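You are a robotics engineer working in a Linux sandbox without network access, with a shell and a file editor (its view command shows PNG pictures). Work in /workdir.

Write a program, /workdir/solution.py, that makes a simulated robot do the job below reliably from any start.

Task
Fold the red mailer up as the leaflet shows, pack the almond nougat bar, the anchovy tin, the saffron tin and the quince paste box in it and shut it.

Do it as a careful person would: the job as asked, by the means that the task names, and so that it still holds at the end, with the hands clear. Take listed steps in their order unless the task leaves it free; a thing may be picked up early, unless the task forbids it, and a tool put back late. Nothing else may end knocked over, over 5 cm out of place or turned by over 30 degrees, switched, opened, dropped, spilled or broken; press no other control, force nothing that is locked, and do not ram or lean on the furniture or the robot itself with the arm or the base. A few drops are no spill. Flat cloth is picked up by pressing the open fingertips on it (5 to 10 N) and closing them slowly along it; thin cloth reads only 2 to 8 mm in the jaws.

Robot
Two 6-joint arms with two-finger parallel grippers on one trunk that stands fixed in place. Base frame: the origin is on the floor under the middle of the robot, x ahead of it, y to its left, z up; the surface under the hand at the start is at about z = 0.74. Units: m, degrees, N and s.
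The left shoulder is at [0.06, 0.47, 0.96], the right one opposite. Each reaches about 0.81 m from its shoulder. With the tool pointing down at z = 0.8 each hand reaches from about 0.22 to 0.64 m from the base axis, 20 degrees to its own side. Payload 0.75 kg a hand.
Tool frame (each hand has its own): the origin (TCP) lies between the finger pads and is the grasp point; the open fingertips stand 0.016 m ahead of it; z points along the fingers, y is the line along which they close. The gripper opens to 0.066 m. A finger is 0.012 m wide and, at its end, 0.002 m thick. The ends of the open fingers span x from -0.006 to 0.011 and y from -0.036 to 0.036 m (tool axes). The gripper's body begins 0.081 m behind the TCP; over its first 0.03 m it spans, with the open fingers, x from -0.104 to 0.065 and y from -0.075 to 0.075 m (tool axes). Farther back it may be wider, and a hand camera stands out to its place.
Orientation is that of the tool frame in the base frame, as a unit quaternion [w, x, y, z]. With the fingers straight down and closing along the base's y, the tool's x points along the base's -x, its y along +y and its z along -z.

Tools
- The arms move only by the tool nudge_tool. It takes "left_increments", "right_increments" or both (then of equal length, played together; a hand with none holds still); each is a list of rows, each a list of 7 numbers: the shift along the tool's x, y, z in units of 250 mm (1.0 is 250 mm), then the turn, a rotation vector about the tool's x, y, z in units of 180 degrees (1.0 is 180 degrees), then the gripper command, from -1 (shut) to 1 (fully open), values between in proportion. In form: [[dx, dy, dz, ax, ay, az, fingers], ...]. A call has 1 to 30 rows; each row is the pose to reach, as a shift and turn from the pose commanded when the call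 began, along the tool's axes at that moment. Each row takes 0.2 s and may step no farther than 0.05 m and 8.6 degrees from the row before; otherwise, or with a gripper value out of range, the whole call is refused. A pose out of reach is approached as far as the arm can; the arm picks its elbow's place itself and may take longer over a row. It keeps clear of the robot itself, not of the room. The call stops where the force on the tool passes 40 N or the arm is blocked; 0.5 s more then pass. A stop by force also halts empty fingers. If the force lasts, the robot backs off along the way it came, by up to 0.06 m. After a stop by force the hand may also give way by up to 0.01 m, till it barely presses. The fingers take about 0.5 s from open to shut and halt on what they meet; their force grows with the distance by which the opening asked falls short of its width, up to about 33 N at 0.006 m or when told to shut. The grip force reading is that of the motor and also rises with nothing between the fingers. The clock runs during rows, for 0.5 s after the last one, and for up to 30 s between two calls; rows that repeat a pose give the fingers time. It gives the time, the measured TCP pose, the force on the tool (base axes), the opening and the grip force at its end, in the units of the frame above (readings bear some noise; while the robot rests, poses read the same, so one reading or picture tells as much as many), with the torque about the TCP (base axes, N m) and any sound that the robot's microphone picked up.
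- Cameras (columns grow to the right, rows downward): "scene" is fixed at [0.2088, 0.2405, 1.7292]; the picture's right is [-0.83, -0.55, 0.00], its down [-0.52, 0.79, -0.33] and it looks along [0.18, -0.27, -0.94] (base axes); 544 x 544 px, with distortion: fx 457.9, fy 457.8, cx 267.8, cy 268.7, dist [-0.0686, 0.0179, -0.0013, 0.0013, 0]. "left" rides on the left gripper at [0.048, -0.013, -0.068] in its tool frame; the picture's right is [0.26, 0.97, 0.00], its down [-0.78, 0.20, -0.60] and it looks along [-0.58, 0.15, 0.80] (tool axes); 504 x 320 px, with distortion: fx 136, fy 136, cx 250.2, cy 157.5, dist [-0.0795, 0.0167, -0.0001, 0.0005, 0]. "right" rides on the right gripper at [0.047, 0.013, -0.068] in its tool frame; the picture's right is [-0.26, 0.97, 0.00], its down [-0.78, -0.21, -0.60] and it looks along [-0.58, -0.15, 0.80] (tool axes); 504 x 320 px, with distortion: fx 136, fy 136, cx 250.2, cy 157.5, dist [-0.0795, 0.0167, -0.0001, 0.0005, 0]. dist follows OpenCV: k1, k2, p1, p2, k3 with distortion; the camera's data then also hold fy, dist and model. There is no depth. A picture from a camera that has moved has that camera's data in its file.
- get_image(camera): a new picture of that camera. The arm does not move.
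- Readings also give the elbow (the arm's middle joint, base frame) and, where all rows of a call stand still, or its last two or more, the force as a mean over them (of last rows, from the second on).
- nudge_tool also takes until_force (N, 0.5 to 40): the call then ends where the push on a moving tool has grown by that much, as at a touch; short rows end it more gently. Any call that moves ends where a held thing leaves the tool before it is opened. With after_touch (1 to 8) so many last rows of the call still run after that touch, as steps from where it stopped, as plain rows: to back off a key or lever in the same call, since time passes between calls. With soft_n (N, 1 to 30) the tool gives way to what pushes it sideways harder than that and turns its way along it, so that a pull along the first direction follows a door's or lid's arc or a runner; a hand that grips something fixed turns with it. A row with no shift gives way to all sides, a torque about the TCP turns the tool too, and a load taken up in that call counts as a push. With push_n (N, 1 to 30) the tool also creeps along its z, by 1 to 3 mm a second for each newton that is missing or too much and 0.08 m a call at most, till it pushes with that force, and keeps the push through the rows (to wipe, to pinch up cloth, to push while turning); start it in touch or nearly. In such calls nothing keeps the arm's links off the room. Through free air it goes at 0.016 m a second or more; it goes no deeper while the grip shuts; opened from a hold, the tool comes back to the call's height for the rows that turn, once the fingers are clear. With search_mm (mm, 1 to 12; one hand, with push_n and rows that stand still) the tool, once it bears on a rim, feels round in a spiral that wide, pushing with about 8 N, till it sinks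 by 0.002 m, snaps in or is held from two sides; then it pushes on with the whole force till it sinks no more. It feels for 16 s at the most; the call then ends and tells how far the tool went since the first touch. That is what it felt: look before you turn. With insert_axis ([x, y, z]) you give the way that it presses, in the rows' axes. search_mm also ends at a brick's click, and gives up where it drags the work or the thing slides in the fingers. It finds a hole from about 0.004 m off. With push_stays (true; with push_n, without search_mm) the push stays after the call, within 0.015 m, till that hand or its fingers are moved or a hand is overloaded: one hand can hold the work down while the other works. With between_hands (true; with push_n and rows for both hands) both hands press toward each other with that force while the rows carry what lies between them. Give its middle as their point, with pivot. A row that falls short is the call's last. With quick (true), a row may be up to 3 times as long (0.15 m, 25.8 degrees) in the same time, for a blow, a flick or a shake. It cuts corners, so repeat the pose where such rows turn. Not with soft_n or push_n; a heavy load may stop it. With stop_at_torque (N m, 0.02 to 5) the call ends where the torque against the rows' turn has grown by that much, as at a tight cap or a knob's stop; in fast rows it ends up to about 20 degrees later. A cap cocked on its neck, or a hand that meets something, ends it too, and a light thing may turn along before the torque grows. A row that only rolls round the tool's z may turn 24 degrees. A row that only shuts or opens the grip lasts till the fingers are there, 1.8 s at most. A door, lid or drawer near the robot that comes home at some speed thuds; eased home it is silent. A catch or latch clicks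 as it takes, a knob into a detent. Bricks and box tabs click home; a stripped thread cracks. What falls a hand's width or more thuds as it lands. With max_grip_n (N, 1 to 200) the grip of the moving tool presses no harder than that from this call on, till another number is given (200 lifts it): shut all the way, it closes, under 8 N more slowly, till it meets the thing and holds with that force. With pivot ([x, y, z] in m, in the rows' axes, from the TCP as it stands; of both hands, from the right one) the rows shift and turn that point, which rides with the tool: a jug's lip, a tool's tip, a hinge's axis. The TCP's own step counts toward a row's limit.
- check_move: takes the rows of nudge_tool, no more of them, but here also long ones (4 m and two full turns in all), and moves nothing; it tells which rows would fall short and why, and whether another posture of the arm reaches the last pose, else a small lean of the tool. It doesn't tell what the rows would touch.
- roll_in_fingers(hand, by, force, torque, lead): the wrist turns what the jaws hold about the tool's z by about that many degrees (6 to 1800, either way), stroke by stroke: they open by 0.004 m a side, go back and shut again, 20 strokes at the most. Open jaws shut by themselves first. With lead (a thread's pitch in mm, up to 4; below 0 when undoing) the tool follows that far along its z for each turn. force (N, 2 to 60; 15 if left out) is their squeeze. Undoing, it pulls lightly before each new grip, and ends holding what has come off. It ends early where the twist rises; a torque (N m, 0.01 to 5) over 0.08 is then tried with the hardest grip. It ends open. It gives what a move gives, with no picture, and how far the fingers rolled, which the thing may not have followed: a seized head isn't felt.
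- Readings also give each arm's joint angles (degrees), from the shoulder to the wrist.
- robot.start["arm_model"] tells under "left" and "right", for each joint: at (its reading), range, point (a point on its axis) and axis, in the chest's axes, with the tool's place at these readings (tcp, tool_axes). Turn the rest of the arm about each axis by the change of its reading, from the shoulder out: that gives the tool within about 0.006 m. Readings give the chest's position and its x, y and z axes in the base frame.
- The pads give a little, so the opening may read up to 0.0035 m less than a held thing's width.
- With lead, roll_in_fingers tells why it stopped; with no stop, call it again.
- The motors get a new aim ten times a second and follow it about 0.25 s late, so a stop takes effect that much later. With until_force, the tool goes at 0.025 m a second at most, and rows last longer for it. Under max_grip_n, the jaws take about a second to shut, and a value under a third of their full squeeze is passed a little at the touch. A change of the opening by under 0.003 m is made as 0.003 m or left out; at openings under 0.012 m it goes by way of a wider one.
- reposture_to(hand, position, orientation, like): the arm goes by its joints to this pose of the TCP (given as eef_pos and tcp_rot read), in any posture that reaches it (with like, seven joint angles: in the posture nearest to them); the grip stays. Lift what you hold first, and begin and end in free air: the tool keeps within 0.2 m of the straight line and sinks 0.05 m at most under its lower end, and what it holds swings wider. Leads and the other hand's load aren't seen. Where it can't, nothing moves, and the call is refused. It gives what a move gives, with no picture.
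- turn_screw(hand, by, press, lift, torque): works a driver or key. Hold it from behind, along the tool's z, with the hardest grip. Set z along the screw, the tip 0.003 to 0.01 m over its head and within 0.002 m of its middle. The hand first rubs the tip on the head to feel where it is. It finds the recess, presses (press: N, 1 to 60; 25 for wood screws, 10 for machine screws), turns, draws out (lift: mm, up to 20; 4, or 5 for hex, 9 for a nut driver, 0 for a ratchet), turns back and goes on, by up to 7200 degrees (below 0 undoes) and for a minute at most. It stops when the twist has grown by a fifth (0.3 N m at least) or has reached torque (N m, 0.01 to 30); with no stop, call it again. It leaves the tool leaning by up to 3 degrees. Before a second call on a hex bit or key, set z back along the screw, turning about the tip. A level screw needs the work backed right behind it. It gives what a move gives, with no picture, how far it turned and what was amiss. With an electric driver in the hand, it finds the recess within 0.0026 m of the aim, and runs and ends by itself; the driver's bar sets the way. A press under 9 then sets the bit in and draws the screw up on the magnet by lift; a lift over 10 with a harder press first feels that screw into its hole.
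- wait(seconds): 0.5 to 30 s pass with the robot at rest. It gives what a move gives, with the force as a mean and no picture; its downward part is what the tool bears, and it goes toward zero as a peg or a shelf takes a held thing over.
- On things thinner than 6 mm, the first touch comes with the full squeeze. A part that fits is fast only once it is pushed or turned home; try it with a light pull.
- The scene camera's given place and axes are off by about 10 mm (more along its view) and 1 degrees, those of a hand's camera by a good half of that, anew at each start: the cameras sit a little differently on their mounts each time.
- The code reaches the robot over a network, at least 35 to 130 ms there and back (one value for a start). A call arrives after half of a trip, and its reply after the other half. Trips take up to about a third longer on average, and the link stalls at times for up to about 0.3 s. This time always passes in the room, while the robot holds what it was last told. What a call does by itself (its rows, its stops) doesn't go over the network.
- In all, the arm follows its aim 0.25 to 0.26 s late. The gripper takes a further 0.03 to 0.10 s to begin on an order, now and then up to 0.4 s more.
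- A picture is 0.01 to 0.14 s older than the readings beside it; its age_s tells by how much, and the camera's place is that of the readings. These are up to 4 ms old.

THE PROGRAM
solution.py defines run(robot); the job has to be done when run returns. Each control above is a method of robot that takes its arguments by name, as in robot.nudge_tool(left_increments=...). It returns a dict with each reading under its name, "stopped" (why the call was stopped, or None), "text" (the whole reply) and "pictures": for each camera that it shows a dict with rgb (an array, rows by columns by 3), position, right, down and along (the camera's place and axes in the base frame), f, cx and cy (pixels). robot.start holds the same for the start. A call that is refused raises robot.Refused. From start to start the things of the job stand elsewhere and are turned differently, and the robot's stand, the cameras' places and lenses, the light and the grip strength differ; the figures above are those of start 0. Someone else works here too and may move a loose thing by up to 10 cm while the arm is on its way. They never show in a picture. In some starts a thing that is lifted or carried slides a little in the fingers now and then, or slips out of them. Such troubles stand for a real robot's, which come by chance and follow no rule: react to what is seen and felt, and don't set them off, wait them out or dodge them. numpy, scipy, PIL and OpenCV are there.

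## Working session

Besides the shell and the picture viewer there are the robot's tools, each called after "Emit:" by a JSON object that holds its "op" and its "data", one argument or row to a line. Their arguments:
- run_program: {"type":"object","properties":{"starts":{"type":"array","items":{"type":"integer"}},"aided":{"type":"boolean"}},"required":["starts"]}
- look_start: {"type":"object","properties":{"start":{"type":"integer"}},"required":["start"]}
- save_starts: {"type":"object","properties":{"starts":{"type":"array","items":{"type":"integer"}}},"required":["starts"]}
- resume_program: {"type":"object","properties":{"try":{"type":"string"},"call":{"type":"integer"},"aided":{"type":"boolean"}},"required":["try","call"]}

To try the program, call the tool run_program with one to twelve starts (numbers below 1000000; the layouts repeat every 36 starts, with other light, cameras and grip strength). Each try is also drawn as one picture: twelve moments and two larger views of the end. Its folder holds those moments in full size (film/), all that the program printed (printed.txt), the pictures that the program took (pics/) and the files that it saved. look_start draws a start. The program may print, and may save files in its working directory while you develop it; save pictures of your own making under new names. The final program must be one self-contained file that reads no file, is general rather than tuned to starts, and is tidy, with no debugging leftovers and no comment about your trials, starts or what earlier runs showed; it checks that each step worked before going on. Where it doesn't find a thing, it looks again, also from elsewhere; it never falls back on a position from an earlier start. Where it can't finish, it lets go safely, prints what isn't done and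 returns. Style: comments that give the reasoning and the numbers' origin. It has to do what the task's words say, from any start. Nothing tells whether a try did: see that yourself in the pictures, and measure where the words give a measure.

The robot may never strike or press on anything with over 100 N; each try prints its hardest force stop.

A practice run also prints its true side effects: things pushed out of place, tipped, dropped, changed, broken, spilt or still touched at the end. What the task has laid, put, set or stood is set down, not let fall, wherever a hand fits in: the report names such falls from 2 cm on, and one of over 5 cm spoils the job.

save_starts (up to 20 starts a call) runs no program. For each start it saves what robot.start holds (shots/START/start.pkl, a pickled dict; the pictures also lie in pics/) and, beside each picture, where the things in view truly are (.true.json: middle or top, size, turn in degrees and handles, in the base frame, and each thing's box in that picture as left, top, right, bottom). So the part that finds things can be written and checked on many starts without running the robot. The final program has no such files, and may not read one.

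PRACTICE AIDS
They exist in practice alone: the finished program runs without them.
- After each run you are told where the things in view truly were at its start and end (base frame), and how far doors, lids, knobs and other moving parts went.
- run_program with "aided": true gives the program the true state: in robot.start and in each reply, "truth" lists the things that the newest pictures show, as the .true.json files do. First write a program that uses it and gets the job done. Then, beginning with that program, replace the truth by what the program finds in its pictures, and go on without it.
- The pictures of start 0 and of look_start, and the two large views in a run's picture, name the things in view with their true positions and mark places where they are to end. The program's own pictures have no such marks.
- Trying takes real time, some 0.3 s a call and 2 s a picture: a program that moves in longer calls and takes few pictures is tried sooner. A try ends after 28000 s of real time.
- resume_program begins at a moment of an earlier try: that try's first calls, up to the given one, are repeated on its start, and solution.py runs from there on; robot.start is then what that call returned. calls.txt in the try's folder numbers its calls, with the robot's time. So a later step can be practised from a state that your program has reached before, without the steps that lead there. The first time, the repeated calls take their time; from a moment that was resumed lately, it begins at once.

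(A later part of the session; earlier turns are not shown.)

```bash
cd /workdir && cat p/70_fold.py
```

```text
# ---------------------------------------------------------------- folding
# The board's creases keep about 0.6 of a bend beyond 12 degrees, so a panel that is to stay
# square has to be bent nearly double.

OPEN = 0.066
SIDES = {"left": 1, "right": -1}
WALLS = {"back": 1, "front": -1}
RIM_HEIGHT = 60.6   # mm: top of a finished side wall


def pad(side, opening=OPEN):
    """The end of one finger's pad, in tool axes."""
    return TIP + Y * side * opening / 2


def jaws(opening):
    """The gripper command for an opening (m)."""
    return float(np.clip(2 * opening / OPEN - 1, -1, 1))


class Folder(Watcher):
    """The single moves that fold the mailer. Each ends with a look at what it has done."""

    def __init__(self, robot):
        super().__init__(robot)
        self.holding = None     # the place at which the right hand presses the mailer down
        self.locked = set()     # the sides whose tabs are home

    def at(self, place, R, point, fingers=None):
        """Way point that puts the tool's `point` at `place` (mm), with both place and R in mailer axes."""
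        R = self.mailer.axes @ R
        return self.mailer.point(*place) - R @ point, R, fingers

    def felt(self, arm, point):
        """Where the tool's `point` is, in mailer axes (mm)."""
        p, R = self.where(arm)
        return self.mailer.axes.T @ (p + R @ point - self.mailer.point(0, 0, 0)) / MM

    def check_clamp(self, panel):
        """Jaws shut on the board read 1.8 mm, empty ones 0."""
        if not 0.0007 < self.reply["left_grip_width"] < 0.005:
            raise Failed(f"the {panel} isn't between the fingers")

    def survey(self, folds=None, moved=0.005, otherwise=()):
        """Look at the mailer from the left, without turning the wrist over; again if it is found elsewhere."""
        arm, flipped = self.left, self.left.aim[4] < 0
        for again in range(3):
            before = self.mailer.place.copy()
            middle = self.mailer.point(0, 0, 0).clip(vec(0.36, -0.1, 0), vec(0.44, 0.3, 1)) + Z * 0.03 * again
            if flipped:
                p, R = middle + vec(-0.02, 0.23, 0.15), tool_frame(vec(0.1, -1.2, -1), -X)
            else:
                p, R = middle + vec(-0.03, 0.18, 0.16), tool_frame(vec(0.1, -0.5, -1), X)
            self.travel({arm: (p, R, 1)}, flipped)
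            self.look([arm, None], folds, moved, otherwise, anywhere=True)
            if self.agreement > 0.5 and np.linalg.norm((self.mailer.place - before)[:2]) < 0.03:
                return
            self.let_up()
            moved = 0.015
        if self.agreement < 0.4:
            raise Failed("the mailer wasn't found")

    def press(self, arm, p, R, force):
        """Bring the fingertips down on what lies at this pose, and press with this force."""
        self.go({arm: [(p + Z * 0.012, R, None)]}, hold=0)
        self.go({arm: [(p + Z * 0.001, R, None), (*arm.pressing(p, R, force * Z / 2), None), (*arm.pressing(p, R, force), None)]},
                step=0.004)

    def hold_down(self):
        """Press the right fingertips on the flap or rim next to them, so that the mailer can't slide or turn."""
        if self.holding is not None and np.abs((self.mailer.place - self.holding) / vec(0.012, 0.012, 6)).max() < 1:
            return
        self.let_up()
        arm, side = self.right, "right" if cosd(self.mailer.place[2]) > 0 else "left"
        s = SIDES[side]
        out = self.mailer.axes @ Y * s
        if side in self.locked:
            # The hand keeps away from the lid, and its wide side is turned outward to leave room for
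            # the other hand. The rim is right over the floor's edge, so the push is a little inward.
            spot, roll, least, opening, force = vec(-26, s * 96, RIM_HEIGHT), -1, 25, 0.042, -14 * Z - 3 * out
        else:
            spot, roll, least, opening, force = vec(0, s * 185, CARD / MM), 1, 5, OPEN, -14 * Z
        for tilt in range(least, 56, 5):
            pose = lambda: self.at(spot, tool_frame(-Y * s * sind(tilt) - Z * cosd(tilt), X * s * roll), TIP + X * 0.003 * roll)[:2]
            if all(arm.within_reach(pose()[0] + Z * height, pose()[1]) for height in (-0.015, 0.05)):
                break
        p, R = pose()
        self.travel({arm: (p + Z * 0.08 + out * 0.03, R, jaws(opening))})
        self.go({arm: [(p + Z * 0.035 + out * 0.01, R, None)]}, hold=0)
        self.look([arm, None], moved=0.003)
        self.holding = self.mailer.place.copy()
        self.press(arm, *pose(), force)

    def let_up(self):
        if self.holding is not None:
            arm, self.holding = self.right, None
            p, R = self.where(arm)
            self.go({arm: [(p + Z * 0.008, R, None)]}, step=0.006, hold=0)
            self.go({arm: [(p + Z * 0.07 - R[:, 2] * 0.06, R, None)]}, hold=0)
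            self.park(arm)

    def drag(self, *places):
        """Slide the mailer through these places: by its front wall, or, while that lies flat,
        with the open fingertips pressed on its floor."""
        arm, wall, turn = self.left, self.mailer.folds["front"] > 60, places[-1][2] - self.mailer.place[2]
        self.let_up()

        def pose(place, roll):
            mailer = Mailer(*place)
            R = mailer.axes @ (tool_frame(-Z + X * 0.03, X * roll) if wall else tool_frame(-Z, Y * roll))
            return mailer.point(*((-60, 0, 36) if wall else (25, 0, CARD / MM))) - R @ TIP, R

        # Of the two ways to hold the hand, take the one that keeps the wrist's roll in its range.
        roll = min((1, -1), key=lambda roll: 9 if (q := arm.posture(*pose(self.mailer.place, roll))) is None
                   else abs(q[5] + np.radians(turn) / 2))
        over = lambda: self.mailer.point(-62 if wall else 15, 0, 146)
        self.travel({arm: (over() + vec(0, 0.24, 0.04), pose(self.mailer.place, roll)[1], 0.2 if wall else 1)})
        self.go({arm: [(over(), None, None)]})
        self.look([arm])
        p, R = pose(self.mailer.place, roll)
        path = []
        for start, end in zip((self.mailer.place, *places), places):
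            count = 4 + int(max(np.linalg.norm((end - start)[:2]) / 0.012, abs(end[2] - start[2]) / 4.5))
            path += [pose(start + (end - start) * part, roll) for part in np.sin(np.linspace(0, np.pi / 2, count)) ** 2]
        self.go({arm: [(p + Z * 0.05, R, None)]}, hold=0)
        if wall:
            self.go({arm: [(p, R, None), (p, R, -0.3), (p, R, -0.7), (p, R, -1)]}, hold=2)
            self.check_clamp("front wall")
            self.go({arm: [(*step, None) for step in path]}, hold=2)
        else:
            self.press(arm, p, R, -Z * 8)
            self.go({arm: [(*arm.pressing(*step, -Z * 8), None) for step in path]}, hold=2)
        self.mailer.place = places[-1].copy()
        p, R = self.where(arm)
        self.go({arm: [(p, R, -0.7), (p, R, -0.3)] if wall else [(p + Z * 0.008, R, None)]}, step=0.006, hold=1)
        self.go({arm: [(p + Z * 0.05, R, None), (over(), R, None), (over() + vec(0, 0.2, 0.03), R, None)]}, hold=0)
        self.survey(moved=0.015)

    def peel(self, edge, inward, radius, force=5):
        """Lift a flat flap by 60 degrees: push a fingertip against its cut edge, and carry that up by friction."""
        arm, R, point = self.left, tool_frame(inward * sind(18) - Z * cosd(18), -inward), pad(1)
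        at = lambda ahead, z: self.at(edge + inward * ahead + Z * z, R, point, 1)
        height = lambda: self.felt(arm, point)[2]
        self.travel({arm: at(-50, 140)})
        self.go({arm: [at(-15, 50)]})
        self.look([arm])
        # The edge is only 2.6 mm high, so the table is felt for first, and then met again lightly:
        # a fingertip that presses on it sticks.
        self.go({arm: [at(-5, 14)]}, hold=0)
        self.go({arm: [at(-4, 6), at(-4, -0.8)]}, step=0.005)
        table = height()
        self.go({arm: [at(-4, 10)]}, hold=0)
        self.go({arm: [at(-4, table + 2.5)]}, step=0.004)
        low = 2 * table + 2.9 - height()
        self.go({arm: [at(-4, low)]}, step=0.002)
        # Pushing with the waist joint alone leaves the height as it is.
        way = unit(np.cross(Z, at(0, 0)[0] - arm.shoulder))
        way *= np.sign(way @ self.mailer.axes @ inward)
        pushing = lambda ahead, z, push: (*arm.pressing(*at(ahead, z)[:2], push, point), 1)
        for _ in range(3):
            self.go({arm: [pushing(-4, low, way * (force + 1))]}, step=0.003)
            if (self.felt(arm, point) - edge) @ inward > -1.2:
                break
            low += 0.4
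        self.go({arm: [pushing(radius * (1 - cosd(a)), table + radius * sind(a), force * (way * cosd(a) - Z * sind(a) / 2))
                       for a in range(4, 61, 4)]}, step=0.003, hold=0)
        return R

    def lift_ear(self, wall):
        """Bend a flat wall's left ear up, so that the fingers can get under it."""
        arm, ear, x = self.left, f"left {wall} ear", WALLS[wall] * 80
        R = self.peel(vec(x, 149.7, 0), -Y, 55)
        self.go({arm: [self.at(vec(x, 158, 60), R, pad(1)), self.at(vec(x, 165, 75), R, pad(1))]}, step=0.015)
        self.mailer.folds[ear] = 25
        self.look([arm], {ear: 15}, otherwise=[{ear: 2}])

    def fold_wall(self, wall, place):
        """Clamp a wall's raised left ear and turn the wall over, while the table bears the floor.

        Once the wall stands, the mailer is carried along to `place`."""
        arm, ear, k = self.left, f"left {wall} ear", WALLS[wall]
        start, grip = self.mailer.place.copy(), tool_frame(-Y * cosd(20) - X * k * sind(20), -Z * k)
        first = self.mailer.folds[wall] if self.mailer.folds[wall] > 10 else 0

        def holding(angle, fingers=-1.0, carried=1.0):
            # The ear's own crease is bent so that the gripper's body stays off the table.
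            bend = np.interp(angle, (0, 30, 60, 90, 120, 135, 152), (52, 48, 30, 5, -3, -18, -30))
            mailer = self.mailer.copy(**{wall: angle, ear: bend})
            mailer.place = start + (place - start) * carried
            p, R = mailer.on_panel(ear, (k * 92, 112, -1.3 * (fingers > -1)), grip)
            return p - R @ pad(k, OPEN * (1 + fingers) / 2) + Z * 0.003 * sind(angle) ** 2, R, fingers

        p, R, _ = holding(first, 0.3, 0)
        out = self.mailer.axes @ Y
        under = 0.005 * (R[:, 1] * k if first else -Z)
        self.go({arm: [(arm.pose(arm.aim)[0] + out * 0.05 + Z * (0.1 if arm.pose(arm.aim)[0][2] < TABLE + 0.12 else 0), None, None)]}, hold=0)
        self.travel({arm: (p + out * 0.09 + Z * 0.13, holding(max(first, 15), 0.3, 0)[1], 0.3)}, flipped=True)
        self.go({arm: [(p + out * 0.055 + under, R, None)]}, hold=0)
        self.go({arm: [(p + out * 0.02 + under, R, None), (p, R, None)]}, step=0.012, hold=0)
        self.go({arm: [holding(first, fingers, 0) for fingers in (0, -0.3, -0.6, -0.9, -1)]}, hold=2)
        self.check_clamp(ear)
        self.let_up()
        angles = np.linspace(first, 120, 13)[1:]
        self.go({arm: [holding(a, carried=np.clip((i - 3) / 5, 0, 1)) for i, a in enumerate(angles)]}, hold=0)
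        self.mailer.place = place.copy()
        self.go({arm: [holding(135), holding(152)]})
        self.reply = self.robot.wait(seconds=25)    # a crease that is held goes on setting
        self.go({arm: [holding(a) for a in (135, 120, 100, 90)]}, hold=0)
        p, R, _ = holding(85)
        self.go({arm: [(p, R, -0.8), (p, R, -0.4), (p - R[:, 2] * 0.05 + Z * 0.02, R, None)]}, step=0.015, hold=0)
        self.mailer.folds.update({wall: 83, ear: 3})
        self.survey({wall: 8, ear: 10, f"right {wall} ear": 8}, 0.015, [{wall: angle, ear: 20} for angle in (60, 35, 5)])

    def crease(self, panel):
        """Fold an ear or a wing from the side: sweep it round with one fingertip, then pinch it to its wall.

        The fingertip starts low and far from the crease, or it would push the wall over instead."""
        arm, (wall, (_, y), (_, s), _) = self.left, PANELS[panel]
        k = WALLS.get(wall, 1)
        # Where on the blank the fingertips are (mm) and how far the hand dips, at the sweep's start
        # and end: as low as the table and the other panels leave room for.
        heights, dips, radius = {"back": ((87, 98), (27, 20), 42), "front": ((81, 87), (32, 28), 42),
                                 "lid": ((152, 160), (15, 15), 34)}[wall]
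        # A wall is left a little beyond upright; the lid stays as it is.
        rest, give = (87, 1) if wall in WALLS else (self.mailer.folds[wall], 0)
        finger = -s * k     # with the gripper's wide side up, this one is nearer to the box's middle

        def at(out, inside, opening, force=np.zeros(3), lean=0.0):
            height, dip = (np.interp(-out, (-20, 10), ends) for ends in (heights, dips))
            grip = tool_frame(-Y * s * cosd(dip) - X * k * sind(dip), -Z * s * k)
            p, R = self.mailer.copy(**{wall: rest + give * lean}).on_panel(wall, (k * height, y + s * out, inside), grip)
            point = pad(finger, opening * MM)
            return *arm.pressing(p - R @ point, R, R @ grip.T @ force, point), jaws(opening * MM)

        def around(angle, gap, force=0.0, lean=0.0):
            r = np.interp(angle, (80, 140), (radius, 24))
            out, inside = r * cosd(angle) + 2 * sind(angle), r * sind(angle) - 2 * cosd(angle)
            return at(out, inside, max(inside, radius * (angle < 91)) + gap, force * vec(0, -s * sind(angle), max(0, cosd(angle))), lean)

        # The finger's back is a wedge of 25 degrees, so it has to start that much behind the panel.
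        behind = min(self.mailer.folds[panel] - 35, 30)
        outside = at(75, radius * sind(behind) - 3, 20)
        p, R, _ = outside
        self.travel({arm: (p + Z * 0.06 - R[:, 2] * 0.03, R, jaws(0.02))}, flipped=True)
        self.go({arm: [outside, at(radius + 4, radius * sind(behind) - 3, 20)]}, step=0.02, hold=0)
        self.go({arm: [around(a, 12, 2.5 * np.clip(a / 60, 0, 1)) for a in np.linspace(behind + 10, 90, 9)]}, hold=0)
        # From here on the other finger backs the wall.
        self.go({arm: [around(a, 4, 3) for a in (100, 110, 120, 130, 140)] + [around(150, -4, lean=6)]}, hold=2)
        self.reply = self.robot.wait(seconds=2)
        # It stays there while the jaws open, so that the wall is left as upright as its crease allows.
        self.go({arm: [around(a, 0, lean=8) for a in (140, 125, 110, 95)]}, step=0.015)
        self.go({arm: [at(0, radius, radius + 10), at(25, radius, radius + 10), at(75, radius, radius + 10)]}, step=0.015)
        self.mailer.folds[panel] = 90
        self.survey({panel: 12, wall: 5 if give else 8}, otherwise=[{panel: angle} for angle in (62, 35, 5)])

    def on_flap(self, side, x, outer, curl, depth, R, point, fingers):
        """Way point with the tool's `point` on the back of the inner wall, `depth` mm in from its edge.

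        `curl` is the sum of the two creases along the rim."""
        rim = np.interp(curl, (0, 130, 160, 175, 180), (0, 97, 92, 68, 68))
        mailer = self.mailer.copy(**{side + " outer": outer, side + " rim": rim, side + " inner": curl - rim})
        p = mailer.on_panel(side + " inner", (x, SIDES[side] * (218.7 - depth), -1.3), R)[0]
        return p - self.mailer.axes @ R @ point, self.mailer.axes @ R, fingers

    @staticmethod
    def flap(side, *values):
        """Values for the three creases of a side flap."""
        return {f"{side} {name}": value for name, value in zip(("outer", "rim", "inner"), values)}

    def lift_flap(self, side):
        """Bend the end of a flat side flap up, so that a finger can get under it."""
        arm, s = self.left, SIDES[side]
        R = self.peel(vec(-31, s * 222.8, 0), -Y * s, 64)
        self.go({arm: [self.at(vec(-31, s * 203, 66), R, pad(1)), self.at(vec(-31, s * 235, 75), R, pad(1))]}, step=0.015)
        self.mailer.folds.update(self.flap(side, 2, 18, 5))
        self.look([arm], self.flap(side, 6, 12, 6), otherwise=[self.flap(side, 0, 1, 0)])

    def raise_flap(self, side):
        """Slide one finger's pad under the flap like a ramp, and stand the outer wall up."""
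        arm, s = self.left, SIDES[side]
        R = tool_frame(-Y * s * sind(50) - Z * cosd(50), Y * s)
        low = lambda y, z: self.at(vec(-20, s * y, z), R, pad(1), 1)
        # The fingertip works its way out toward the edge: the other way, friction would jam the flap.
        on = lambda outer: self.on_flap(side, -20, outer, 36 + outer / 10, 42 - outer / 7, R, pad(1), 1)
        self.travel({arm: low(250, 75)})
        self.go({arm: [low(240, 30), low(232, 7)]}, step=0.02, hold=0)
        self.go({arm: [low(185, 7), *map(on, range(0, 91, 10))]}, step=0.012, hold=8)
        self.go({arm: [on(75), on(60), on(45), low(195, 70), low(215, 120)]}, step=0.02, hold=0)
        self.mailer.folds.update(self.flap(side, 47, 20, 5))
        self.survey(self.flap(side, 10, 8, 6), otherwise=[self.flap(side, 2, 25, 12), self.flap(side, 25, 30, 10)])

    def roll_flap(self, side):
        """Push the standing flap over the ears with one fingertip, then pinch its tabs home."""
        arm, s, folds = self.left, SIDES[side], self.mailer.folds
        R, out = tool_frame(-Z, -Y), self.mailer.axes @ Y * s

        def at(outer, curl, opening=66, depth=5, off=np.zeros(3)):
            pose = lambda turn: self.on_flap(side, -16, outer, curl, depth, about(Z, turn) @ R, pad(s, opening * MM), jaws(opening * MM))
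            # On the first side the wrist is near the end of its roll; the hand is turned to stay 14 degrees short of it.
            ahead = self.mailer.axes.T @ (pose(0)[0] + off - arm.shoulder)
            p, turned, fingers = pose(max(0, np.degrees(np.arctan2(ahead[1], ahead[0])) + 14) if s > 0 else 0)
            return p + off, turned, fingers

        outer, curl = folds[side + " outer"], folds[side + " rim"] + folds[side + " inner"]
        self.travel({arm: at(outer, curl, depth=15, off=out * 0.035 + Z * 0.06)})
        self.go({arm: [at(outer, curl, depth=15, off=out * 0.025)]}, hold=0)
        self.heard = ""
        self.go({arm: [at(outer + 8, curl + 15, depth=15), at(62, 75, depth=12), at(75, 88, depth=8), at(86, 102),
                       at(90, 115), at(90, 130, 64)]}, step=0.012, hold=0)
        self.go({arm: [at(90, 140, 52), at(90, 150, 40), at(90, 158, 31), at(90, 168, 20), at(90, 180, 0)]}, step=0.008, hold=5)
        # The tabs now ride on the floor. Squeezed, the wall can't sink, so the grip is eased
        # while the fingers stroke it down.
        p, turned = self.where(arm)
        for _ in range(4):
            self.go({arm: [(p, turned, jaws(0.0088))]}, hold=9)
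            self.go({arm: [(p - Z * 0.005, turned, None)]}, step=0.002, hold=3)
            if "click" in self.heard:
                break
            self.go({arm: [(p - Z * 0.005, turned, jaws(0.0125))]}, hold=3)
            self.go({arm: [(p, turned, None)]}, step=0.003)
        self.go({arm: [(p, turned, -0.5), (p, turned, -0.2), (p + Z * 0.07, turned, None), at(90, 180, 26, off=Z * 0.12 + out * 0.05)]},
                step=0.02)
        # A flap whose tabs aren't home springs back to about half of each bend.
        home, sprung = self.flap(side, 90, 80, 99.5), self.flap(side, 50, 45, 60)
        folds.update(home if "click" in self.heard else sprung)
        self.survey(self.flap(side, 8, 10, 10), otherwise=[home, sprung, self.flap(side, 50, 30, 20)])
        folds = self.mailer.folds
        if folds[side + " outer"] > 78 and folds[side + " rim"] + folds[side + " inner"] > 150:
            home.update({name: 90 for wall in WALLS for name in (wall, f"{side} {wall} ear")})
            folds.update(home)
            self.fixed.update(home)
            self.locked.add(side)

    def open_lid(self):
        """Clamp the tuck flap from its side and bend it in, while the lid is laid back out of the hands' way."""
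        arm = self.left
        angles = lambda: vec(self.mailer.folds["lid"], self.mailer.folds["tuck"])

        def at(lid, tuck, fingers=-1.0, radius=22, y=20):
            p, R = self.mailer.copy(lid=lid, tuck=tuck).on_panel("tuck", (231.6 + radius, y, 0), tool_frame(-X, -Z))
            return p - R @ TIP, R, fingers

        self.travel({arm: at(*angles(), 0.3, 40, 220)})
        self.go({arm: [at(*angles(), 0.3, 40, 130)]})
        self.look([arm], {"lid": 6, "tuck": 6})
        start = angles()
        self.go({arm: [at(*start, 0.3, 30, 90)] + [at(*start, fingers) for fingers in (0.3, -0.1, -0.4, -0.7, -1)]}, step=0.02, hold=2)
        self.check_clamp("tuck flap")
        self.go({arm: [at(*start + (vec(-90, 138) - start) * part) for part in np.linspace(0.1, 1, 10)]}, step=0.015)
        self.reply = self.robot.wait(seconds=8)
        self.go({arm: [at(-75, 120), at(-60, 100), at(-47, 82), at(-47, 82, -0.6), at(-47, 82, -0.2), at(-47, 82, -0.2, 70),
                       at(-47, 82, -0.2, 80, 150)]}, step=0.02, hold=0)
        self.mailer.folds.update(lid=-50, tuck=82)
        self.survey({"lid": 12, "tuck": 15}, otherwise=[{"lid": -25, "tuck": 45}, {"lid": 0, "tuck": 5}])

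    def shut_lid(self):
        """Bring the lid over with the front fingertip on the tuck flap, and steer that in behind the front wall.

        Halfway the other fingertip meets the lid, so that the two pushes all but cancel; it then presses the lid home."""
        arm, lid, tuck = self.left, self.mailer.folds["lid"], self.mailer.folds["tuck"]

        def at(panel, flat, lid, tuck, tilt, opening, force=np.zeros(3), off=0):
            # Far back the hand also leans to the left, for its reach.
            R = self.mailer.axes @ about(X, np.interp(lid, (-50, 20), (-28, 0))) @ tool_frame(X * sind(tilt) - Z * cosd(tilt), X)
            p = self.mailer.copy(lid=lid, tuck=tuck).on_panel(panel, (flat, 10, -1.3 - off), R)[0]
            point = pad(-1 if panel == "tuck" else 1, opening * MM)
            return *arm.pressing(p - R @ point, R, self.mailer.axes @ force, point), jaws(opening * MM)

        def steer(lid, tuck, pushing=1, off=0):
            # The force that the two creases call for, at about 0.35 N m a radian each.
            force = vec(np.interp(lid, (-45, 0, 40, 70), (-1.5, -0.5, 1.5, 2.5)), 0, np.interp(lid, (-45, 0), (-2, -4.5)))
            return at("tuck", 261.6, lid, tuck, np.interp(lid, (10, 42, 75), (0, -8, 25)), 44, force * pushing, off)

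        def onward(*steps):
            return [steer(*step) for step in steps if step[0] > lid + 10]

        on_lid = lambda lid, tilt, opening, force, off=0: at("lid", 184, lid, 0, tilt, opening, -Z * force, off)
        if lid < 5:
            self.hold_down()
        p, R, fingers = steer(lid, tuck, 0, 12)
        self.travel({arm: (p + Z * 0.02 + Y * 0.16, R, fingers)})
        self.go({arm: [(p + Z * 0.012 + Y * 0.05, R, None), (p, R, None)]}, step=0.025)
        self.go({arm: [steer(lid + 2, tuck + 6), steer(lid + 10, max(95, tuck + 8)), *onward((-15, 100), (0, 102), (12, 102))]}, step=0.008)
        self.let_up()   # the right wing is about to pass the holding fingers
        # The tuck flap's edge clears the front wall from 102 degrees on.
        self.go({arm: onward((28, 102), (42, 106), (50, 109), (58, 111)) + [steer(lid, 112) for lid in (63, 68, 73)]}, step=0.008)
        self.go({arm: [on_lid(74, 22, 54, 5), on_lid(76, 14, 66, 5), on_lid(83, 6, 66, 6), on_lid(90, -3, 66, 7)]}, step=0.004)
        self.go({arm: [on_lid(90, -3, 66, 14)]}, step=0.004, hold=3)
        self.go({arm: [on_lid(90, -3, 66, 0, 3), on_lid(90, -3, 66, 0, 25)]}, step=0.006, hold=0)
        self.go({arm: [on_lid(90, -3, 66, 0, 120)]}, step=0.02, hold=0)
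        self.mailer.folds.update(lid=90, tuck=90)
        self.survey({"lid": 6, "tuck": 6}, 0.012, [{"lid": angle, "tuck": 85} for angle in (70, 45, 20, -5, -30)])
```

```bash
cd /workdir && cat p/90_job.py; cat mk.py; cat exp/all.py; cat src/dev3.py
```

```text
# ---------------------------------------------------------------- the job

class Job(Packer):
    """Chooses the places and the order of the moves."""

    def __init__(self, robot):
        super().__init__(robot)
        self.nearest = None     # the mailer's place for the lid's moves, once chosen

    def clear_of_tray(self, least, room):
        """The y, `least` or more, that leaves this much room to the tray."""
        return max(least, self.things["tray"].outline()[0][..., 1].max() + 0.012 + room)

    def working_place(self, side):
        """Where the mailer lies with that side toward the left hand, and within its reach for all moves."""
        if side == "left":
            return vec(0.412, self.clear_of_tray(0.17, 0.235), -4)
        return vec(0.415, self.clear_of_tray(0.10, 0.14), -182)

    def lid_place(self):
        """As near to the right arm as the tray allows; the open lid has to stay clear of a hand over the items."""
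        if self.nearest is None:
            items = [thing for name, thing in self.things.items() if name != "tray"]
            for y in np.arange(0.055, 0.2, 0.005):
                mailer = Mailer(0.35, y, -5)
                if (all(self.things["tray"].distance(mailer.point(x, -100, 0)) > 0.014 for x in range(-60, 61, 20)) and
                        all(np.linalg.norm(item.foot - mailer.point(x, -87, 0)) > 0.1 for x in range(60, 151, 30) for item in items)):
                    break
            self.nearest = mailer.place
        return self.nearest

    def packing_place(self):
        """There, if the right hand reaches the floor from there. Otherwise, with room for an item between it and the tray."""
        near = self.lid_place()
        return near if near[1] < 0.105 else vec(0.365, self.clear_of_tray(0.24, 0.265), -5)

    def bring_to(self, place, slack=(0.016, 0.03, 6)):
        """Drag the mailer to a place, unless it is near enough."""
        for _ in range(2):
            now = self.mailer.place
            if (np.abs(place - now) < slack).all():
                return
            # It is turned round where its flat flap clears the tray and the left wrist can follow.
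            pivot = vec(0.415, self.clear_of_tray(0.17, 0.235) if len(self.locked) < 2 else self.clear_of_tray(0.15, 0.14))
            turn = place[2] - now[2]
            via = [vec(*pivot, now[2] + np.sign(turn) * 10), vec(*pivot, place[2])] if abs(turn) > 60 else []
            self.drag(*via, place)

    def raise_wall(self, wall):
        y, ear = self.working_place("left")[1], f"left {wall} ear"
        # The front ear is only within the wrist's range with the mailer far out and turned to the right.
        places = {"back": vec(0.42, y, -17), "front": vec(0.41, y, -5)}
        x, now, yaw = self.mailer.place
        if wall == "front" and self.mailer.folds[wall] < 60:
            self.bring_to(places["back"], (0.016, 0.04, 5.5))
        elif not (0.275 < min(x, x + 0.185 * sind(yaw)) and x < 0.43 and now < 0.34 and abs(yaw) < 20):
            self.bring_to(vec(x.clip(0.32, 0.38), min(max(now, y), 0.3), 0), (0.02, 0.03, 5))
        self.hold_down()
        if self.mailer.folds[wall] < 10 and self.mailer.folds[ear] < 13:
            self.lift_ear(wall)
        if self.mailer.folds[wall] >= 10 or self.mailer.folds[ear] >= 13:
            self.fold_wall(wall, places[wall])

    def fold_in(self, panel):
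        side = panel.split()[0]
        self.bring_to(self.lid_place(), (0.011, 0.012, 5)) if panel == "left wing" else self.bring_to(self.working_place(side))
        self.hold_down()
        self.crease(panel)

    def lock_side(self, side):
        angles = lambda: [self.mailer.folds[name] for name in self.flap(side, 0, 0, 0)]
        self.bring_to(self.working_place(side))
        self.hold_down()
        if sum(angles()) < 12:
            self.lift_flap(side)
        if sum(angles()) >= 12 and angles()[0] < 35:
            self.raise_flap(side)
        if angles()[0] >= 35:
            self.roll_flap(side)

    def fold_tuck_flap(self):
        self.bring_to(self.lid_place(), (0.016, 0.03, 8))
        self.hold_down()
        self.open_lid()

    def pack_in(self, name):
        self.bring_to(self.packing_place(), (0.016, 0.016, 8))
        self.pack(name)

    def close_up(self):
        self.bring_to(self.lid_place(), (0.02, 0.03, 8))
        self.shut_lid()

    def steps(self):
        """The steps in their order: what each is, whether it is done, and the move that does it."""
        folds, full = self.mailer.folds, len(self.packed) == len(STACK)
        for wall in WALLS:
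            yield f"raising the {wall} wall", folds[wall] > 75, lambda: self.raise_wall(wall)
        for side in SIDES:
            for ear in (f"{side} {wall} ear" for wall in WALLS):
                # Once the flap stands, it covers the ears and pushes them the rest of the way.
                yield f"folding the {ear} in", folds[ear] > 78 or folds[side + " outer"] > 30, lambda: self.fold_in(ear)
            yield f"locking the {side} side", side in self.locked, lambda: self.lock_side(side)
        for wing in ("right wing", "left wing"):
            yield f"folding the {wing} in", folds[wing] > 79 or folds["tuck"] > 30, lambda: self.fold_in(wing)
        yield "folding the tuck flap in", full or folds["lid"] < -38 and folds["tuck"] > 65, self.fold_tuck_flap
        for name in STACK:
            yield f"packing the {name}", name in self.packed, lambda: self.pack_in(name)
        yield "shutting the lid", folds["lid"] > 85, self.close_up

    def withdraw(self, arm):
        """Let go, and draw the hand back along its fingers and up."""
        p, R = self.where(arm)
        arm.aim, arm.way = arm.joints(self.reply), np.zeros(6)
        if p[2] > TABLE + 0.24:
            return
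        fingers = jaws(max(self.reply[arm.name + "_grip_width"] + 0.006, 0.02))
        for back in (0.06, 0.03, 0):
            try:
                self.go({arm: [(p + Z * 0.002, R, fingers)] * 3}, max_grip_n=200)
                away = p - R[:, 2] * back + Z * 0.02
                return self.go({arm: [(away, R, None), (vec(*away[:2], max(away[2], TABLE + 0.13)), R, None)]}, step=0.015)
            except Failed:
                continue

    def recover(self):
        """After a failed move: free both hands and take stock of the mailer."""
        if self.carrying:
            self.put_back()
        self.withdraw(self.left)
        self.holding = None
        self.withdraw(self.right)
        self.park(self.right)
        loose = [name for name in self.mailer.folds if name not in self.fixed]
        self.survey(dict.fromkeys(loose, 8), 0.015)

    def work(self):
        """Do the first undone step, over and over. Returns what is left undone."""
        tries, trouble = {}, False
        while step := next((step for step in self.steps() if not step[1]), None):
            what, _, move = step
            tries[what] = tries.get(what, 0) + 1
            if tries[what] > 6:
                break
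            try:
                if trouble:
                    trouble = False
                    self.recover()
                else:
                    move()
            except (Failed, self.robot.Refused) as why:
                print(f"{what}: {why}")
                trouble = True
        return [what for what, done, _ in self.steps() if not done]

    def finish(self):
        """Set down what is held and take both hands away."""
        for move in (lambda: self.carrying and self.put_back(), lambda: self.withdraw(self.left), lambda: self.withdraw(self.right),
                     lambda: self.park(self.right), lambda: self.park(self.left)):
            try:
                move()
            except (Failed, self.robot.Refused) as why:
                print(f"clearing the hands: {why}")


def run(robot):
    job = Job(robot)
    try:
        job.settle_in()
        job.look_over_table("tray")
        undone = job.work()
    except (Failed, robot.Refused) as why:
        undone = [f"everything, because {why}"]
    job.finish()
    print("Not done: " + "; ".join(undone) if undone else "The mailer is folded, packed and shut.")
#!/usr/bin/env python3
"""mk.py exp/x.py [RUN CALL]: dev solution = p/*.py + dev hooks + experiment;  mk.py final: p/*.py only"""
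import sys,glob,pickle
src=''.join(open(f).read() for f in sorted(glob.glob('/workdir/p/*.py')))
if sys.argv[1]!='final':
    src+='\n'+open('/workdir/src/dev.py').read()+'\nRESUME=%r\n'%(sys.argv[2:],)+open('/workdir/src/dev3.py').read()+open(sys.argv[1]).read()
open('/workdir/solution.py','w').write(src)
main=whole
def dev_state(b):
    st={k:v for k,v in b.__dict__.items() if k not in('robot','reply','left','right','mailer','views','things')}
    st['dev_reply']={k:v for k,v in b.reply.items() if k not in('pictures','truth')}
    return dict(st=st,left=b.left.__dict__,right=b.right.__dict__,mailer=b.mailer.__dict__ if b.mailer else None,things={k:v.__dict__ for k,v in b.things.items()})
def dev_load(b,d):
    b.__dict__.update(d['st']); b.left.__dict__.update(d['left']); b.right.__dict__.update(d['right']); b.things={}
    if d['mailer']: b.mailer=Mailer(0,0,0); b.mailer.__dict__.update(d['mailer'])
    for k,v in d.get('things',{}).items(): b.things[k]=Thing.__new__(Thing); b.things[k].__dict__.update(v)
TN={'front':'front wall','back':'back wall','lid':'lid','tuck':'tuck flap'}
for sd in('left','right'):
    for k,v in(('front ear','front ear'),('back ear','back ear'),('wing','lid wing'),('outer','outer wall'),('rim','wall top'),('inner','inner wall')): TN[f'{sd} {k}']=f'{sd} {v}'
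short=lambda n:''.join(w[0] for w in n.split()).upper() if ' ' in n else n
def truth(b,tag='',since=None):
    spy=b.robot; m=spy.T.get('red mailer'); since=spy.n-3 if since is None else since; out=[]; last=spy.__dict__.setdefault('last',{})
    for k,n in TN.items():
        t=spy.T.get('red mailer '+n); e=b.mailer.folds[k]
        if t and spy.seen['red mailer '+n]>=since and (abs(t['now']-last.get(k,0))>1.5 or abs(e-t['now'])>6):
            out.append(f"{short(k)} {t['now']:.0f}/{e:.0f}"); last[k]=t['now']
    if m:
        d=b.mailer.place-vec(*m['centre'][:2],m['yaw']+90)
        say(f"  #{spy.n} {tag} box {m['centre'][0]:.3f} {m['centre'][1]:.3f} {(m['yaw']+90+270)%360-270:.0f}{' TILT %d'%m['tilt'] if m['tilt'] else ''} err {d[0]*1e3:.0f} {d[1]*1e3:.0f} {(d[2]+90)%180-90:.0f} ag {b.agreement:.2f}",', '.join(out))
def tip(b,arm,pt,tag=''):
    m=b.mailer; p,R=b.where(arm); p2,R2=arm.pose(arm.aim); o=m.point(0,0,0)
    say(f'  #{b.robot.n} {tag} at',(m.axes.T@(p+R@pt-o)/MM).round(1),'aim',(m.axes.T@(p2+R2@pt-o)/MM).round(1),'F',np.round(b.reply[arm.name+'_wrist_force']))
def peek(b,*cams):
    n=b.robot.n
    for c in cams: b.robot.get_image(camera=c)
    truth(b,'peek',n+1)
def ang(b,n): return b.robot.T['red mailer '+TN[n]]['now']
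def _snapping(f):
    def g(b,*a,**k):
        b.robot.snap(); return f(b,*a,**k)
    return g
Mover.go=_snapping(Mover.go); Mover.travel=_snapping(Mover.travel)
SPY=[None]; DEPTH=[0]
def _traced(cls,name,top):
    f=getattr(cls,name)
    def g(b,*a,**k):
        top_=top and DEPTH[0]==0
        if top_: b.robot.snap('step')
        say(f"{'#' if top_ else ' >'}{b.robot.n} {name}",*[x.__name__ if callable(x) else x.round(3).tolist() if isinstance(x,np.ndarray) else x for x in a if isinstance(x,(str,np.ndarray)) or callable(x)],f't={b.robot.t:.0f}' if top_ else '')
        DEPTH[0]+=1
        try: return f(b,*a,**k)
        except Exception as e:
            if DEPTH[0]==1: say('  FAILED',b.robot.n,repr(e)[:150],[f'{x.name}:{x.lineno}' for x in traceback.extract_tb(sys.exc_info()[2]) if x.name!='g'])
            raise
        finally: DEPTH[0]-=1
    g.__name__=name; setattr(cls,name,g)
for _n in('raise_wall','fold_in','lock_side','fold_tuck_flap','pack_in','close_up','recover','settle_in','look_over_table','finish'): _traced(Job,_n,True)
for _n in('drag','lift_ear','fold_wall','lift_flap','raise_flap','roll_flap','slide','put_back'): _traced(Job,_n,False)
def _look(f):
    def g(b,*a,**k):
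        n=b.robot.n
        try: return f(b,*a,**k)
        finally: truth(b,sys._getframe(1).f_code.co_name,n+1)
    return g
Job.look=_look(Job.look)
def _search(f):
    def g(name,*a,**k):
        r=f(name,*a,**k); t=SPY[0].T.get('black treats tray' if name=='tray' else name)
        say(f"  #{SPY[0].n} {name.split()[0]} {r.score:.2f} at {r.foot[0]:.3f} {r.foot[1]:.3f} {r.yaw:.0f}",'err',*((r.foot[:2]-t['centre'][:2])*1e3).round().astype(int) if t else '',f"{(r.yaw-t['yaw']-90*(name=='tray')+90)%180-90:.0f} z {t['foot_top_z']} tilt {t['tilt']}" if t else '')
        return r
    return g
search_plane=_search(search_plane)
def _errs(f):
    def g(b,seen):
        r=f(b,seen); b.dev_misfit=(len(seen),round(r,2)); return r
    return g
Job.fit_errors=_errs(Job.fit_errors)
def whole(b):
    try:
        if not RESUME:
            b.settle_in(); say('  calibrated',getattr(b,'dev_misfit',None)); truth(b); b.look_over_table('tray')
        undone=b.work()
    except (Failed,b.robot.Refused) as why: undone=[f'everything, because {why}']
    b.finish(); print('Not done:',undone[:1]) if undone else print('done'); say('RESULT',undone[:1],'t',b.robot.t)
def run(robot):
    spy=SPY[0]=Spy(robot); t0=time.time(); b=Job.__new__(Job) if RESUME else Job(spy); spy.owner=b; Job.dev_state=dev_state
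    if RESUME:
        b.robot,b.reply,b.left,b.right=spy,spy.start,Arm.__new__(Arm),Arm.__new__(Arm)
        L=pickle.load(open(f'/workdir/runs/{RESUME[0]}/log.pkl','rb')); e=[x for x in L if x['n']==int(RESUME[1])][0]
        dev_load(b,pickle.loads(e.get('step') or e['state'])); spy.n=e['n']; spy.T={**e['T'],**spy.T}; spy.seen={k:0 for k in spy.T}; spy.log[0]['n']=spy.n
        if 'left_eef_pos' not in b.reply: b.reply=b.dev_reply
    try: main(b)
    except SystemExit: pass
    except Exception: print("FAIL",[(f.name,f.lineno) for f in traceback.extract_tb(sys.exc_info()[2]) if f.name!="g"][1:],repr(sys.exc_info()[1])[:200])
    finally:
        spy.snap(); pickle.dump(spy.log,open('log.pkl','wb')); say('real',round(time.time()-t0),'cpu',round(time.process_time()))
```

```bash
cd /workdir && cat p/80_pack.py
```

```text
# ---------------------------------------------------------------- packing
# The fingers thicken so fast that they only fit in over the middle of the box, so the items are
# stacked there: three layers of 17 mm under a lid 55 mm above the floor.

# name: its place in the stack (mm to the left of the middle, layer)
STACK = {"anchovy tin": (0, 0), "quince paste box": (33, 1), "saffron tin": (-31, 1), "almond nougat bar": (0, 2)}
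GRIP = 12   # N: enough for the heaviest item, and easy on the cartons
PLATFORM = 0.187, 0.85      # m: the robot lets no part of a hand be both behind this x and under this z


def hand_points(opening):
    """Points over a hand's fingers, the rail that they run on and its cameras (tool axes)."""
    def block(*ranges):
        return np.stack(np.meshgrid(*[np.linspace(a, b, 2 + int((b - a) / 7)) for a, b in ranges]), -1).reshape(-1, 3) * MM

    parts = [block((-27, 27), (-78, 78), (-100, -73)), block((25, 67), (-27, 27), (-95, -64)), block((-106, -55), (-27, 27), (-135, -79))]
    for z in range(16, -70, -6):
        grown = min(1, (16 - z) / 55)
        finger = block((-2.5 - 23.5 * grown, 7.5 + 22.5 * grown), (0, 2 + 26 * grown), (z, z)) + Y * opening / 2
        parts += [finger, finger * vec(1, -1, 1)]
    return np.vstack(parts)


class Packer(Folder):
    """Finds the items and stacks them in the mailer."""

    def __init__(self, robot):
        super().__init__(robot)
        self.things = {}        # the tray, and the items that are known to lie somewhere
        self.packed = set()
        self.taken = None       # the hand that last gripped an item, and the pose at which it did

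    def look_over_table(self, wanted):
        """Find the tray and the unpacked items; from further places until the wanted one is among them."""
        arm = self.right
        self.let_up()
        for heading in (35, 55, 15):
            views = []
            for radius in (0.27, 0.41, 0.53):
                p = vec(*(arm.shoulder + about(Z, heading) @ X * radius)[:2], TABLE + 0.25)
                self.travel({arm: (p, self.reachable(arm, p, 0), 1)})
                views.append(self.view(arm))
            self.park(arm)
            found = []
            for name in SIZES:
                if name in self.packed:
                    continue
                thing = search_plane(name, views, vec(0.42, -0.14, TABLE), 0.32, found)
                if thing.score > (0.5 if name == "tray" else 0.62):
                    self.things[name] = self.grounded(thing)
                    found += [thing] * (name != "tray")
            if wanted in self.things:
                return
        raise Failed(f"the {wanted} wasn't found")

    def grounded(self, thing):
        """The thing with its foot at the height of what it lies on."""
        tray = self.things.get("tray")
        if thing.foot[2] <= TRAY_FLOOR and thing.name != "tray" and not self.in_mailer(thing):
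            thing.foot[2] = TRAY_FLOOR if tray and tray.distance(thing.foot) < 0 else TABLE
        return thing

    def in_mailer(self, thing):
        return (np.abs((thing.foot - self.mailer.point(0, 0, 0)) @ self.mailer.axes)[:2] < (0.059, 0.098)).all()

    def spot(self, name):
        """The item as it is to lie in the mailer."""
        y, layer = STACK[name]
        return Thing(name, self.mailer.point(-1, y, CARD / MM + 17 * layer), self.mailer.place[2] + 90)

    def beside(self, name):
        """The item on the table, in line with the stack and well clear of the right wall."""
        return Thing(name, self.mailer.point(-8, -190, 0), self.mailer.place[2] + 90)

    @staticmethod
    def over(thing, grasp, height=0.0, fingers=None):
        """Way point for a tool pose that is given in a thing's axes (y along its length), raised by `height`."""
        axes = about(Z, thing.yaw - 90)
        return thing.foot + axes @ grasp[0] + Z * height, axes @ grasp[1], fingers

    def fits(self, p, R, opening):
        """Whether a hand at this pose is clear of the mailer and of the robot's own platform."""
        points = p + hand_points(opening) @ R.T
        return not self.mailer.touches(points) and not (points[:, ::2] < PLATFORM).all(1).any()

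    def serves(self, arm, thing, grasp, opening, heights=(0, 0.08)):
        poses = [self.over(thing, grasp, height)[:2] for height in heights]
        return all(arm.within_reach(*pose) for pose in poses) and all(self.fits(*pose, opening) for pose in poses)

    def on_the_way(self, thing, goal):
        """The item at places between where it lies and its goal; it enters the mailer over the right wall."""
        end = self.beside(thing.name) if self.in_mailer(goal) and not self.in_mailer(thing) else goal
        return [Thing(thing.name, thing.foot + (end.foot - thing.foot) * part, thing.yaw + (end.yaw - thing.yaw) * part)
                for part in np.linspace(0, 1, 9)]

    def plan_grasp(self, arm, thing, goal):
        """A grip across the item's width that serves both where it lies and at its goal, or None.

        Of the item's two headings, `thing` is left with the one that the grip is meant for."""
        s, opening = SIDES[arm.name], thing.size[1] + 0.006
        turn = (thing.yaw - goal.yaw + 90) % 180 - 90
        for tilt, lean in sorted(((tilt, lean) for tilt in range(0, 41, 4) for lean in (0, -4, 4, -8, 8)),
                                 key=lambda pair: pair[0] + 4 * abs(pair[1])):
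            # The gripper's narrow side is the lower one, and the lowest corner of a fingertip is 5 mm up.
            R = about(Y, lean) @ tool_frame(-Y * s * sind(tilt) - Z * cosd(tilt), X * s)
            grasp = Z * MM * (5 + 5 * sind(tilt) + 23 * abs(sind(lean))) - R @ TIP, R
            if not self.serves(arm, goal, grasp, opening - 0.004, (0, TABLE + 0.08 - goal.foot[2])):
                continue
            for way in (turn, turn - 180 * np.sign(turn)):
                thing.yaw = goal.yaw + way
                if self.serves(arm, thing, grasp, opening) and all(arm.within_reach(*self.over(place, grasp, 0.04)[:2])
                                                                   for place in self.on_the_way(thing, goal)):
                    return grasp
        return None

    def plan(self, thing):
        """The hand, grip and goal for an item, or None. Where the tray keeps the mailer out of the
        right hand's reach, that hand sets the item down beside it, and the left one packs it."""
        options = [(self.right, self.spot)]
        if self.mailer.place[1] > 0.2:
            options = [(self.left, self.spot), (self.right, self.beside)]
        for arm, goal in options:
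            if grasp := self.plan_grasp(arm, thing, goal(thing.name)):
                return arm, grasp, goal
        return None

    def approach(self, arm, name, grasp, opening):
        """Come down over an item, and find it afresh on the way: it may have been moved."""
        thing = self.things.pop(name)
        self.park(self.left if arm is self.right else self.right)
        if arm is self.left:    # it keeps in front of the open lid
            self.travel({arm: self.over(self.spot(name), grasp, 0.11)})
            self.go({arm: [self.over(self.beside(name), grasp, 0.12)]}, hold=0)
        self.travel({arm: self.over(thing, grasp, 0.1, jaws(opening))})
        for heights, half, least in (((0.08,), 0.04, 0.65), ((0.045, 0.03), 0.012, 0.42)):
            self.go({arm: [self.over(thing, grasp, height) for height in heights]})
            view = self.view(arm)
            seen = search_plane(name, [view], thing.foot, half)
            turn = (seen.yaw - thing.yaw + 90) % 180 - 90
            if seen.score < least:
                raise Failed(f"the {name} isn't where it was")
            seen.yaw = thing.yaw + turn
            # Close up the fingers hide much of its outline, so there it is only checked.
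            if half > 0.02:
                thing = self.grounded(refine(seen, view))
            if abs(turn) > 15 or np.linalg.norm((seen.foot - thing.foot)[:2]) > 0.007:
                self.things[name] = seen
                raise Failed(f"the {name} has moved")
        return thing

    def slide(self, name):
        """Slide an item that can't be gripped where it lies, with both fingertips pressed on its top."""
        arm, thing, tray = self.right, self.things[name], self.things["tray"]
        toward = unit(((tray.foot if tray.distance(thing.foot) < 0 else vec(0.36, -0.2, 0)) - thing.foot) * vec(1, 1, 0))
        opening = min(OPEN, thing.size[0] - 0.016)
        # The fingertips stand in line with its length, and the hand tilts about that line, narrow side down.
        for tilt, half_turn in ((tilt, half_turn) for tilt in range(0, 56, 5) for half_turn in (0, 180)):
            R = about(Z, half_turn) @ tool_frame(X * sind(tilt) - Z * cosd(tilt), Y)
            grasp = Z * thing.size[2] - R @ (TIP + X * 0.004 * (tilt > 0)), R
            if self.serves(arm, thing, grasp, opening, (-0.012, 0.08)):
                break
        thing = self.approach(arm, name, grasp, opening)
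        moved = lambda length: Thing(name, thing.foot + toward * length, thing.yaw)
        length = next((length for length in np.arange(0.02, 0.1, 0.01) if self.plan(moved(length))), 0.08) + 0.025
        self.press(arm, *self.over(thing, grasp)[:2], -Z * 5)
        self.go({arm: [(*arm.pressing(*self.over(moved(length * part), grasp)[:2], toward * 2 - Z * 5), None)
                       for part in np.linspace(0, 1, 6)]}, step=0.008)
        self.things[name] = moved(length)
        self.go({arm: [self.over(moved(length), grasp, 0.01), self.over(moved(length), grasp, 0.08)]}, step=0.015, hold=0)

    def check_grip(self, arm, thing):
        """The pads give by up to 3.5 mm."""
        if not -0.005 < self.reply[arm.name + "_grip_width"] - thing.size[1] < 0.004:
            raise Failed(f"the {thing.name} isn't in the fingers")

    def find_in_mailer(self, arm, name, grasp):
        """Look for an item from above its spot. It counts as packed if the next one can be laid beside or on it."""
        spot = self.spot(name)
        self.go({arm: [self.over(spot, grasp, TABLE + 0.085 - spot.foot[2])]}, step=0.012)
        seen = search_plane(name, [self.view(arm)], spot.foot, 0.05)
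        if seen.score > 0.55:
            off = (seen.foot - spot.foot) @ self.mailer.axes
            if (np.abs(off) < (0.012, 0.02 if STACK[name][0] == 0 else 0.008, 1)).all() and abs(sind(seen.yaw - spot.yaw)) < 0.35:
                self.packed.add(name)
            else:
                self.things[name] = seen
        self.go({arm: [(arm.pose(arm.aim)[0] + self.mailer.axes @ Y * SIDES[arm.name] * 0.19, None, None)]}, hold=0)

    def pack(self, name):
        """One move toward having this item in the mailer."""
        self.let_up()
        if name not in self.things:
            self.look_over_table(name)
        if not (plan := self.plan(self.things[name])):
            return self.slide(name)
        arm, grasp, goal = plan
        width = self.things[name].size[1]
        thing = self.approach(arm, name, grasp, width + (0.008 if self.in_mailer(self.things[name]) else 0.015))
        self.go({arm: [self.over(thing, grasp)]}, step=0.007)
        self.go({arm: [(None, None, -1)]}, hold=3, max_grip_n=GRIP)
        self.check_grip(arm, thing)
        self.carrying, self.taken = True, (arm, *self.over(thing, grasp)[:2])
        try:
            self.carry(arm, thing, grasp, goal)
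            self.go({arm: [self.over(goal(name), grasp, 0.012)]}, step=0.015, hold=0)
            self.go({arm: [self.over(goal(name), grasp, -0.0015)]}, step=0.004)
        except Failed:
            # One that slips out over the mailer is looked for there first.
            if self.reply[arm.name + "_grip_width"] > 0.02 or not self.in_mailer(Thing(name, self.where(arm)[0], 0)):
                raise
        self.carrying = False
        self.go({arm: [(None, None, jaws(width + 0.006))]}, hold=3, max_grip_n=200)
        if self.in_mailer(goal(name)):
            self.find_in_mailer(arm, name, grasp)
        else:
            self.go({arm: [self.over(goal(name), grasp, 0.02), self.over(goal(name), grasp, 0.12)]}, step=0.015, hold=0)
            self.things[name] = goal(name)

    def carry(self, arm, thing, grasp, goal):
        """Take the item to above its goal, as low as is free, so that it wouldn't fall far."""
        name, way = thing.name, self.on_the_way(thing, goal(thing.name))
        level = lambda place, height: self.over(place, grasp, TABLE + height - place.foot[2])
        low = next((height for height in (0.036, 0.06) if height > thing.foot[2] - TABLE + 0.01
                    and all(self.fits(*level(place, height)[:2], thing.size[1] + 0.02) for place in way)
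                    and not any(self.mailer.touches(place.outline()[0].reshape(-1, 3) * vec(1, 1, 0) + Z * (TABLE + height), 0.015)
                                for place in way)), 0.076)
        self.go({arm: [level(thing, low)]}, step=0.015, hold=0)
        self.go({arm: [level(place, low) for place in way[4::4]]}, step=0.025)
        self.check_grip(arm, thing)
        if self.in_mailer(goal(name)):
            self.go({arm: [level(way[-1], 0.076)]}, step=0.02)
            self.look([arm, None], moved=0.003)
            self.go({arm: [level(goal(name), 0.076)]}, step=0.02)
            self.look([arm], moved=0.002)
            self.go({arm: [level(goal(name), 0.07)]}, step=0.01, hold=0)
            self.check_grip(arm, thing)

    def put_back(self):
        """Set an item that is still in the fingers down where it came from."""
        arm, p, R = self.taken
        self.carrying = self.reply[arm.name + "_grip_width"] > 0.02
        if self.carrying:
            at = self.where(arm)[0]
            high = max(at[2], p[2] + 0.085)
            self.go({arm: [(vec(*at[:2], high), None, None), (vec(*p[:2], high), R, None), (p + Z * 0.012, R, None)]}, step=0.02, hold=0)
            self.go({arm: [(p, R, None)]}, step=0.004)
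        self.carrying = False
```

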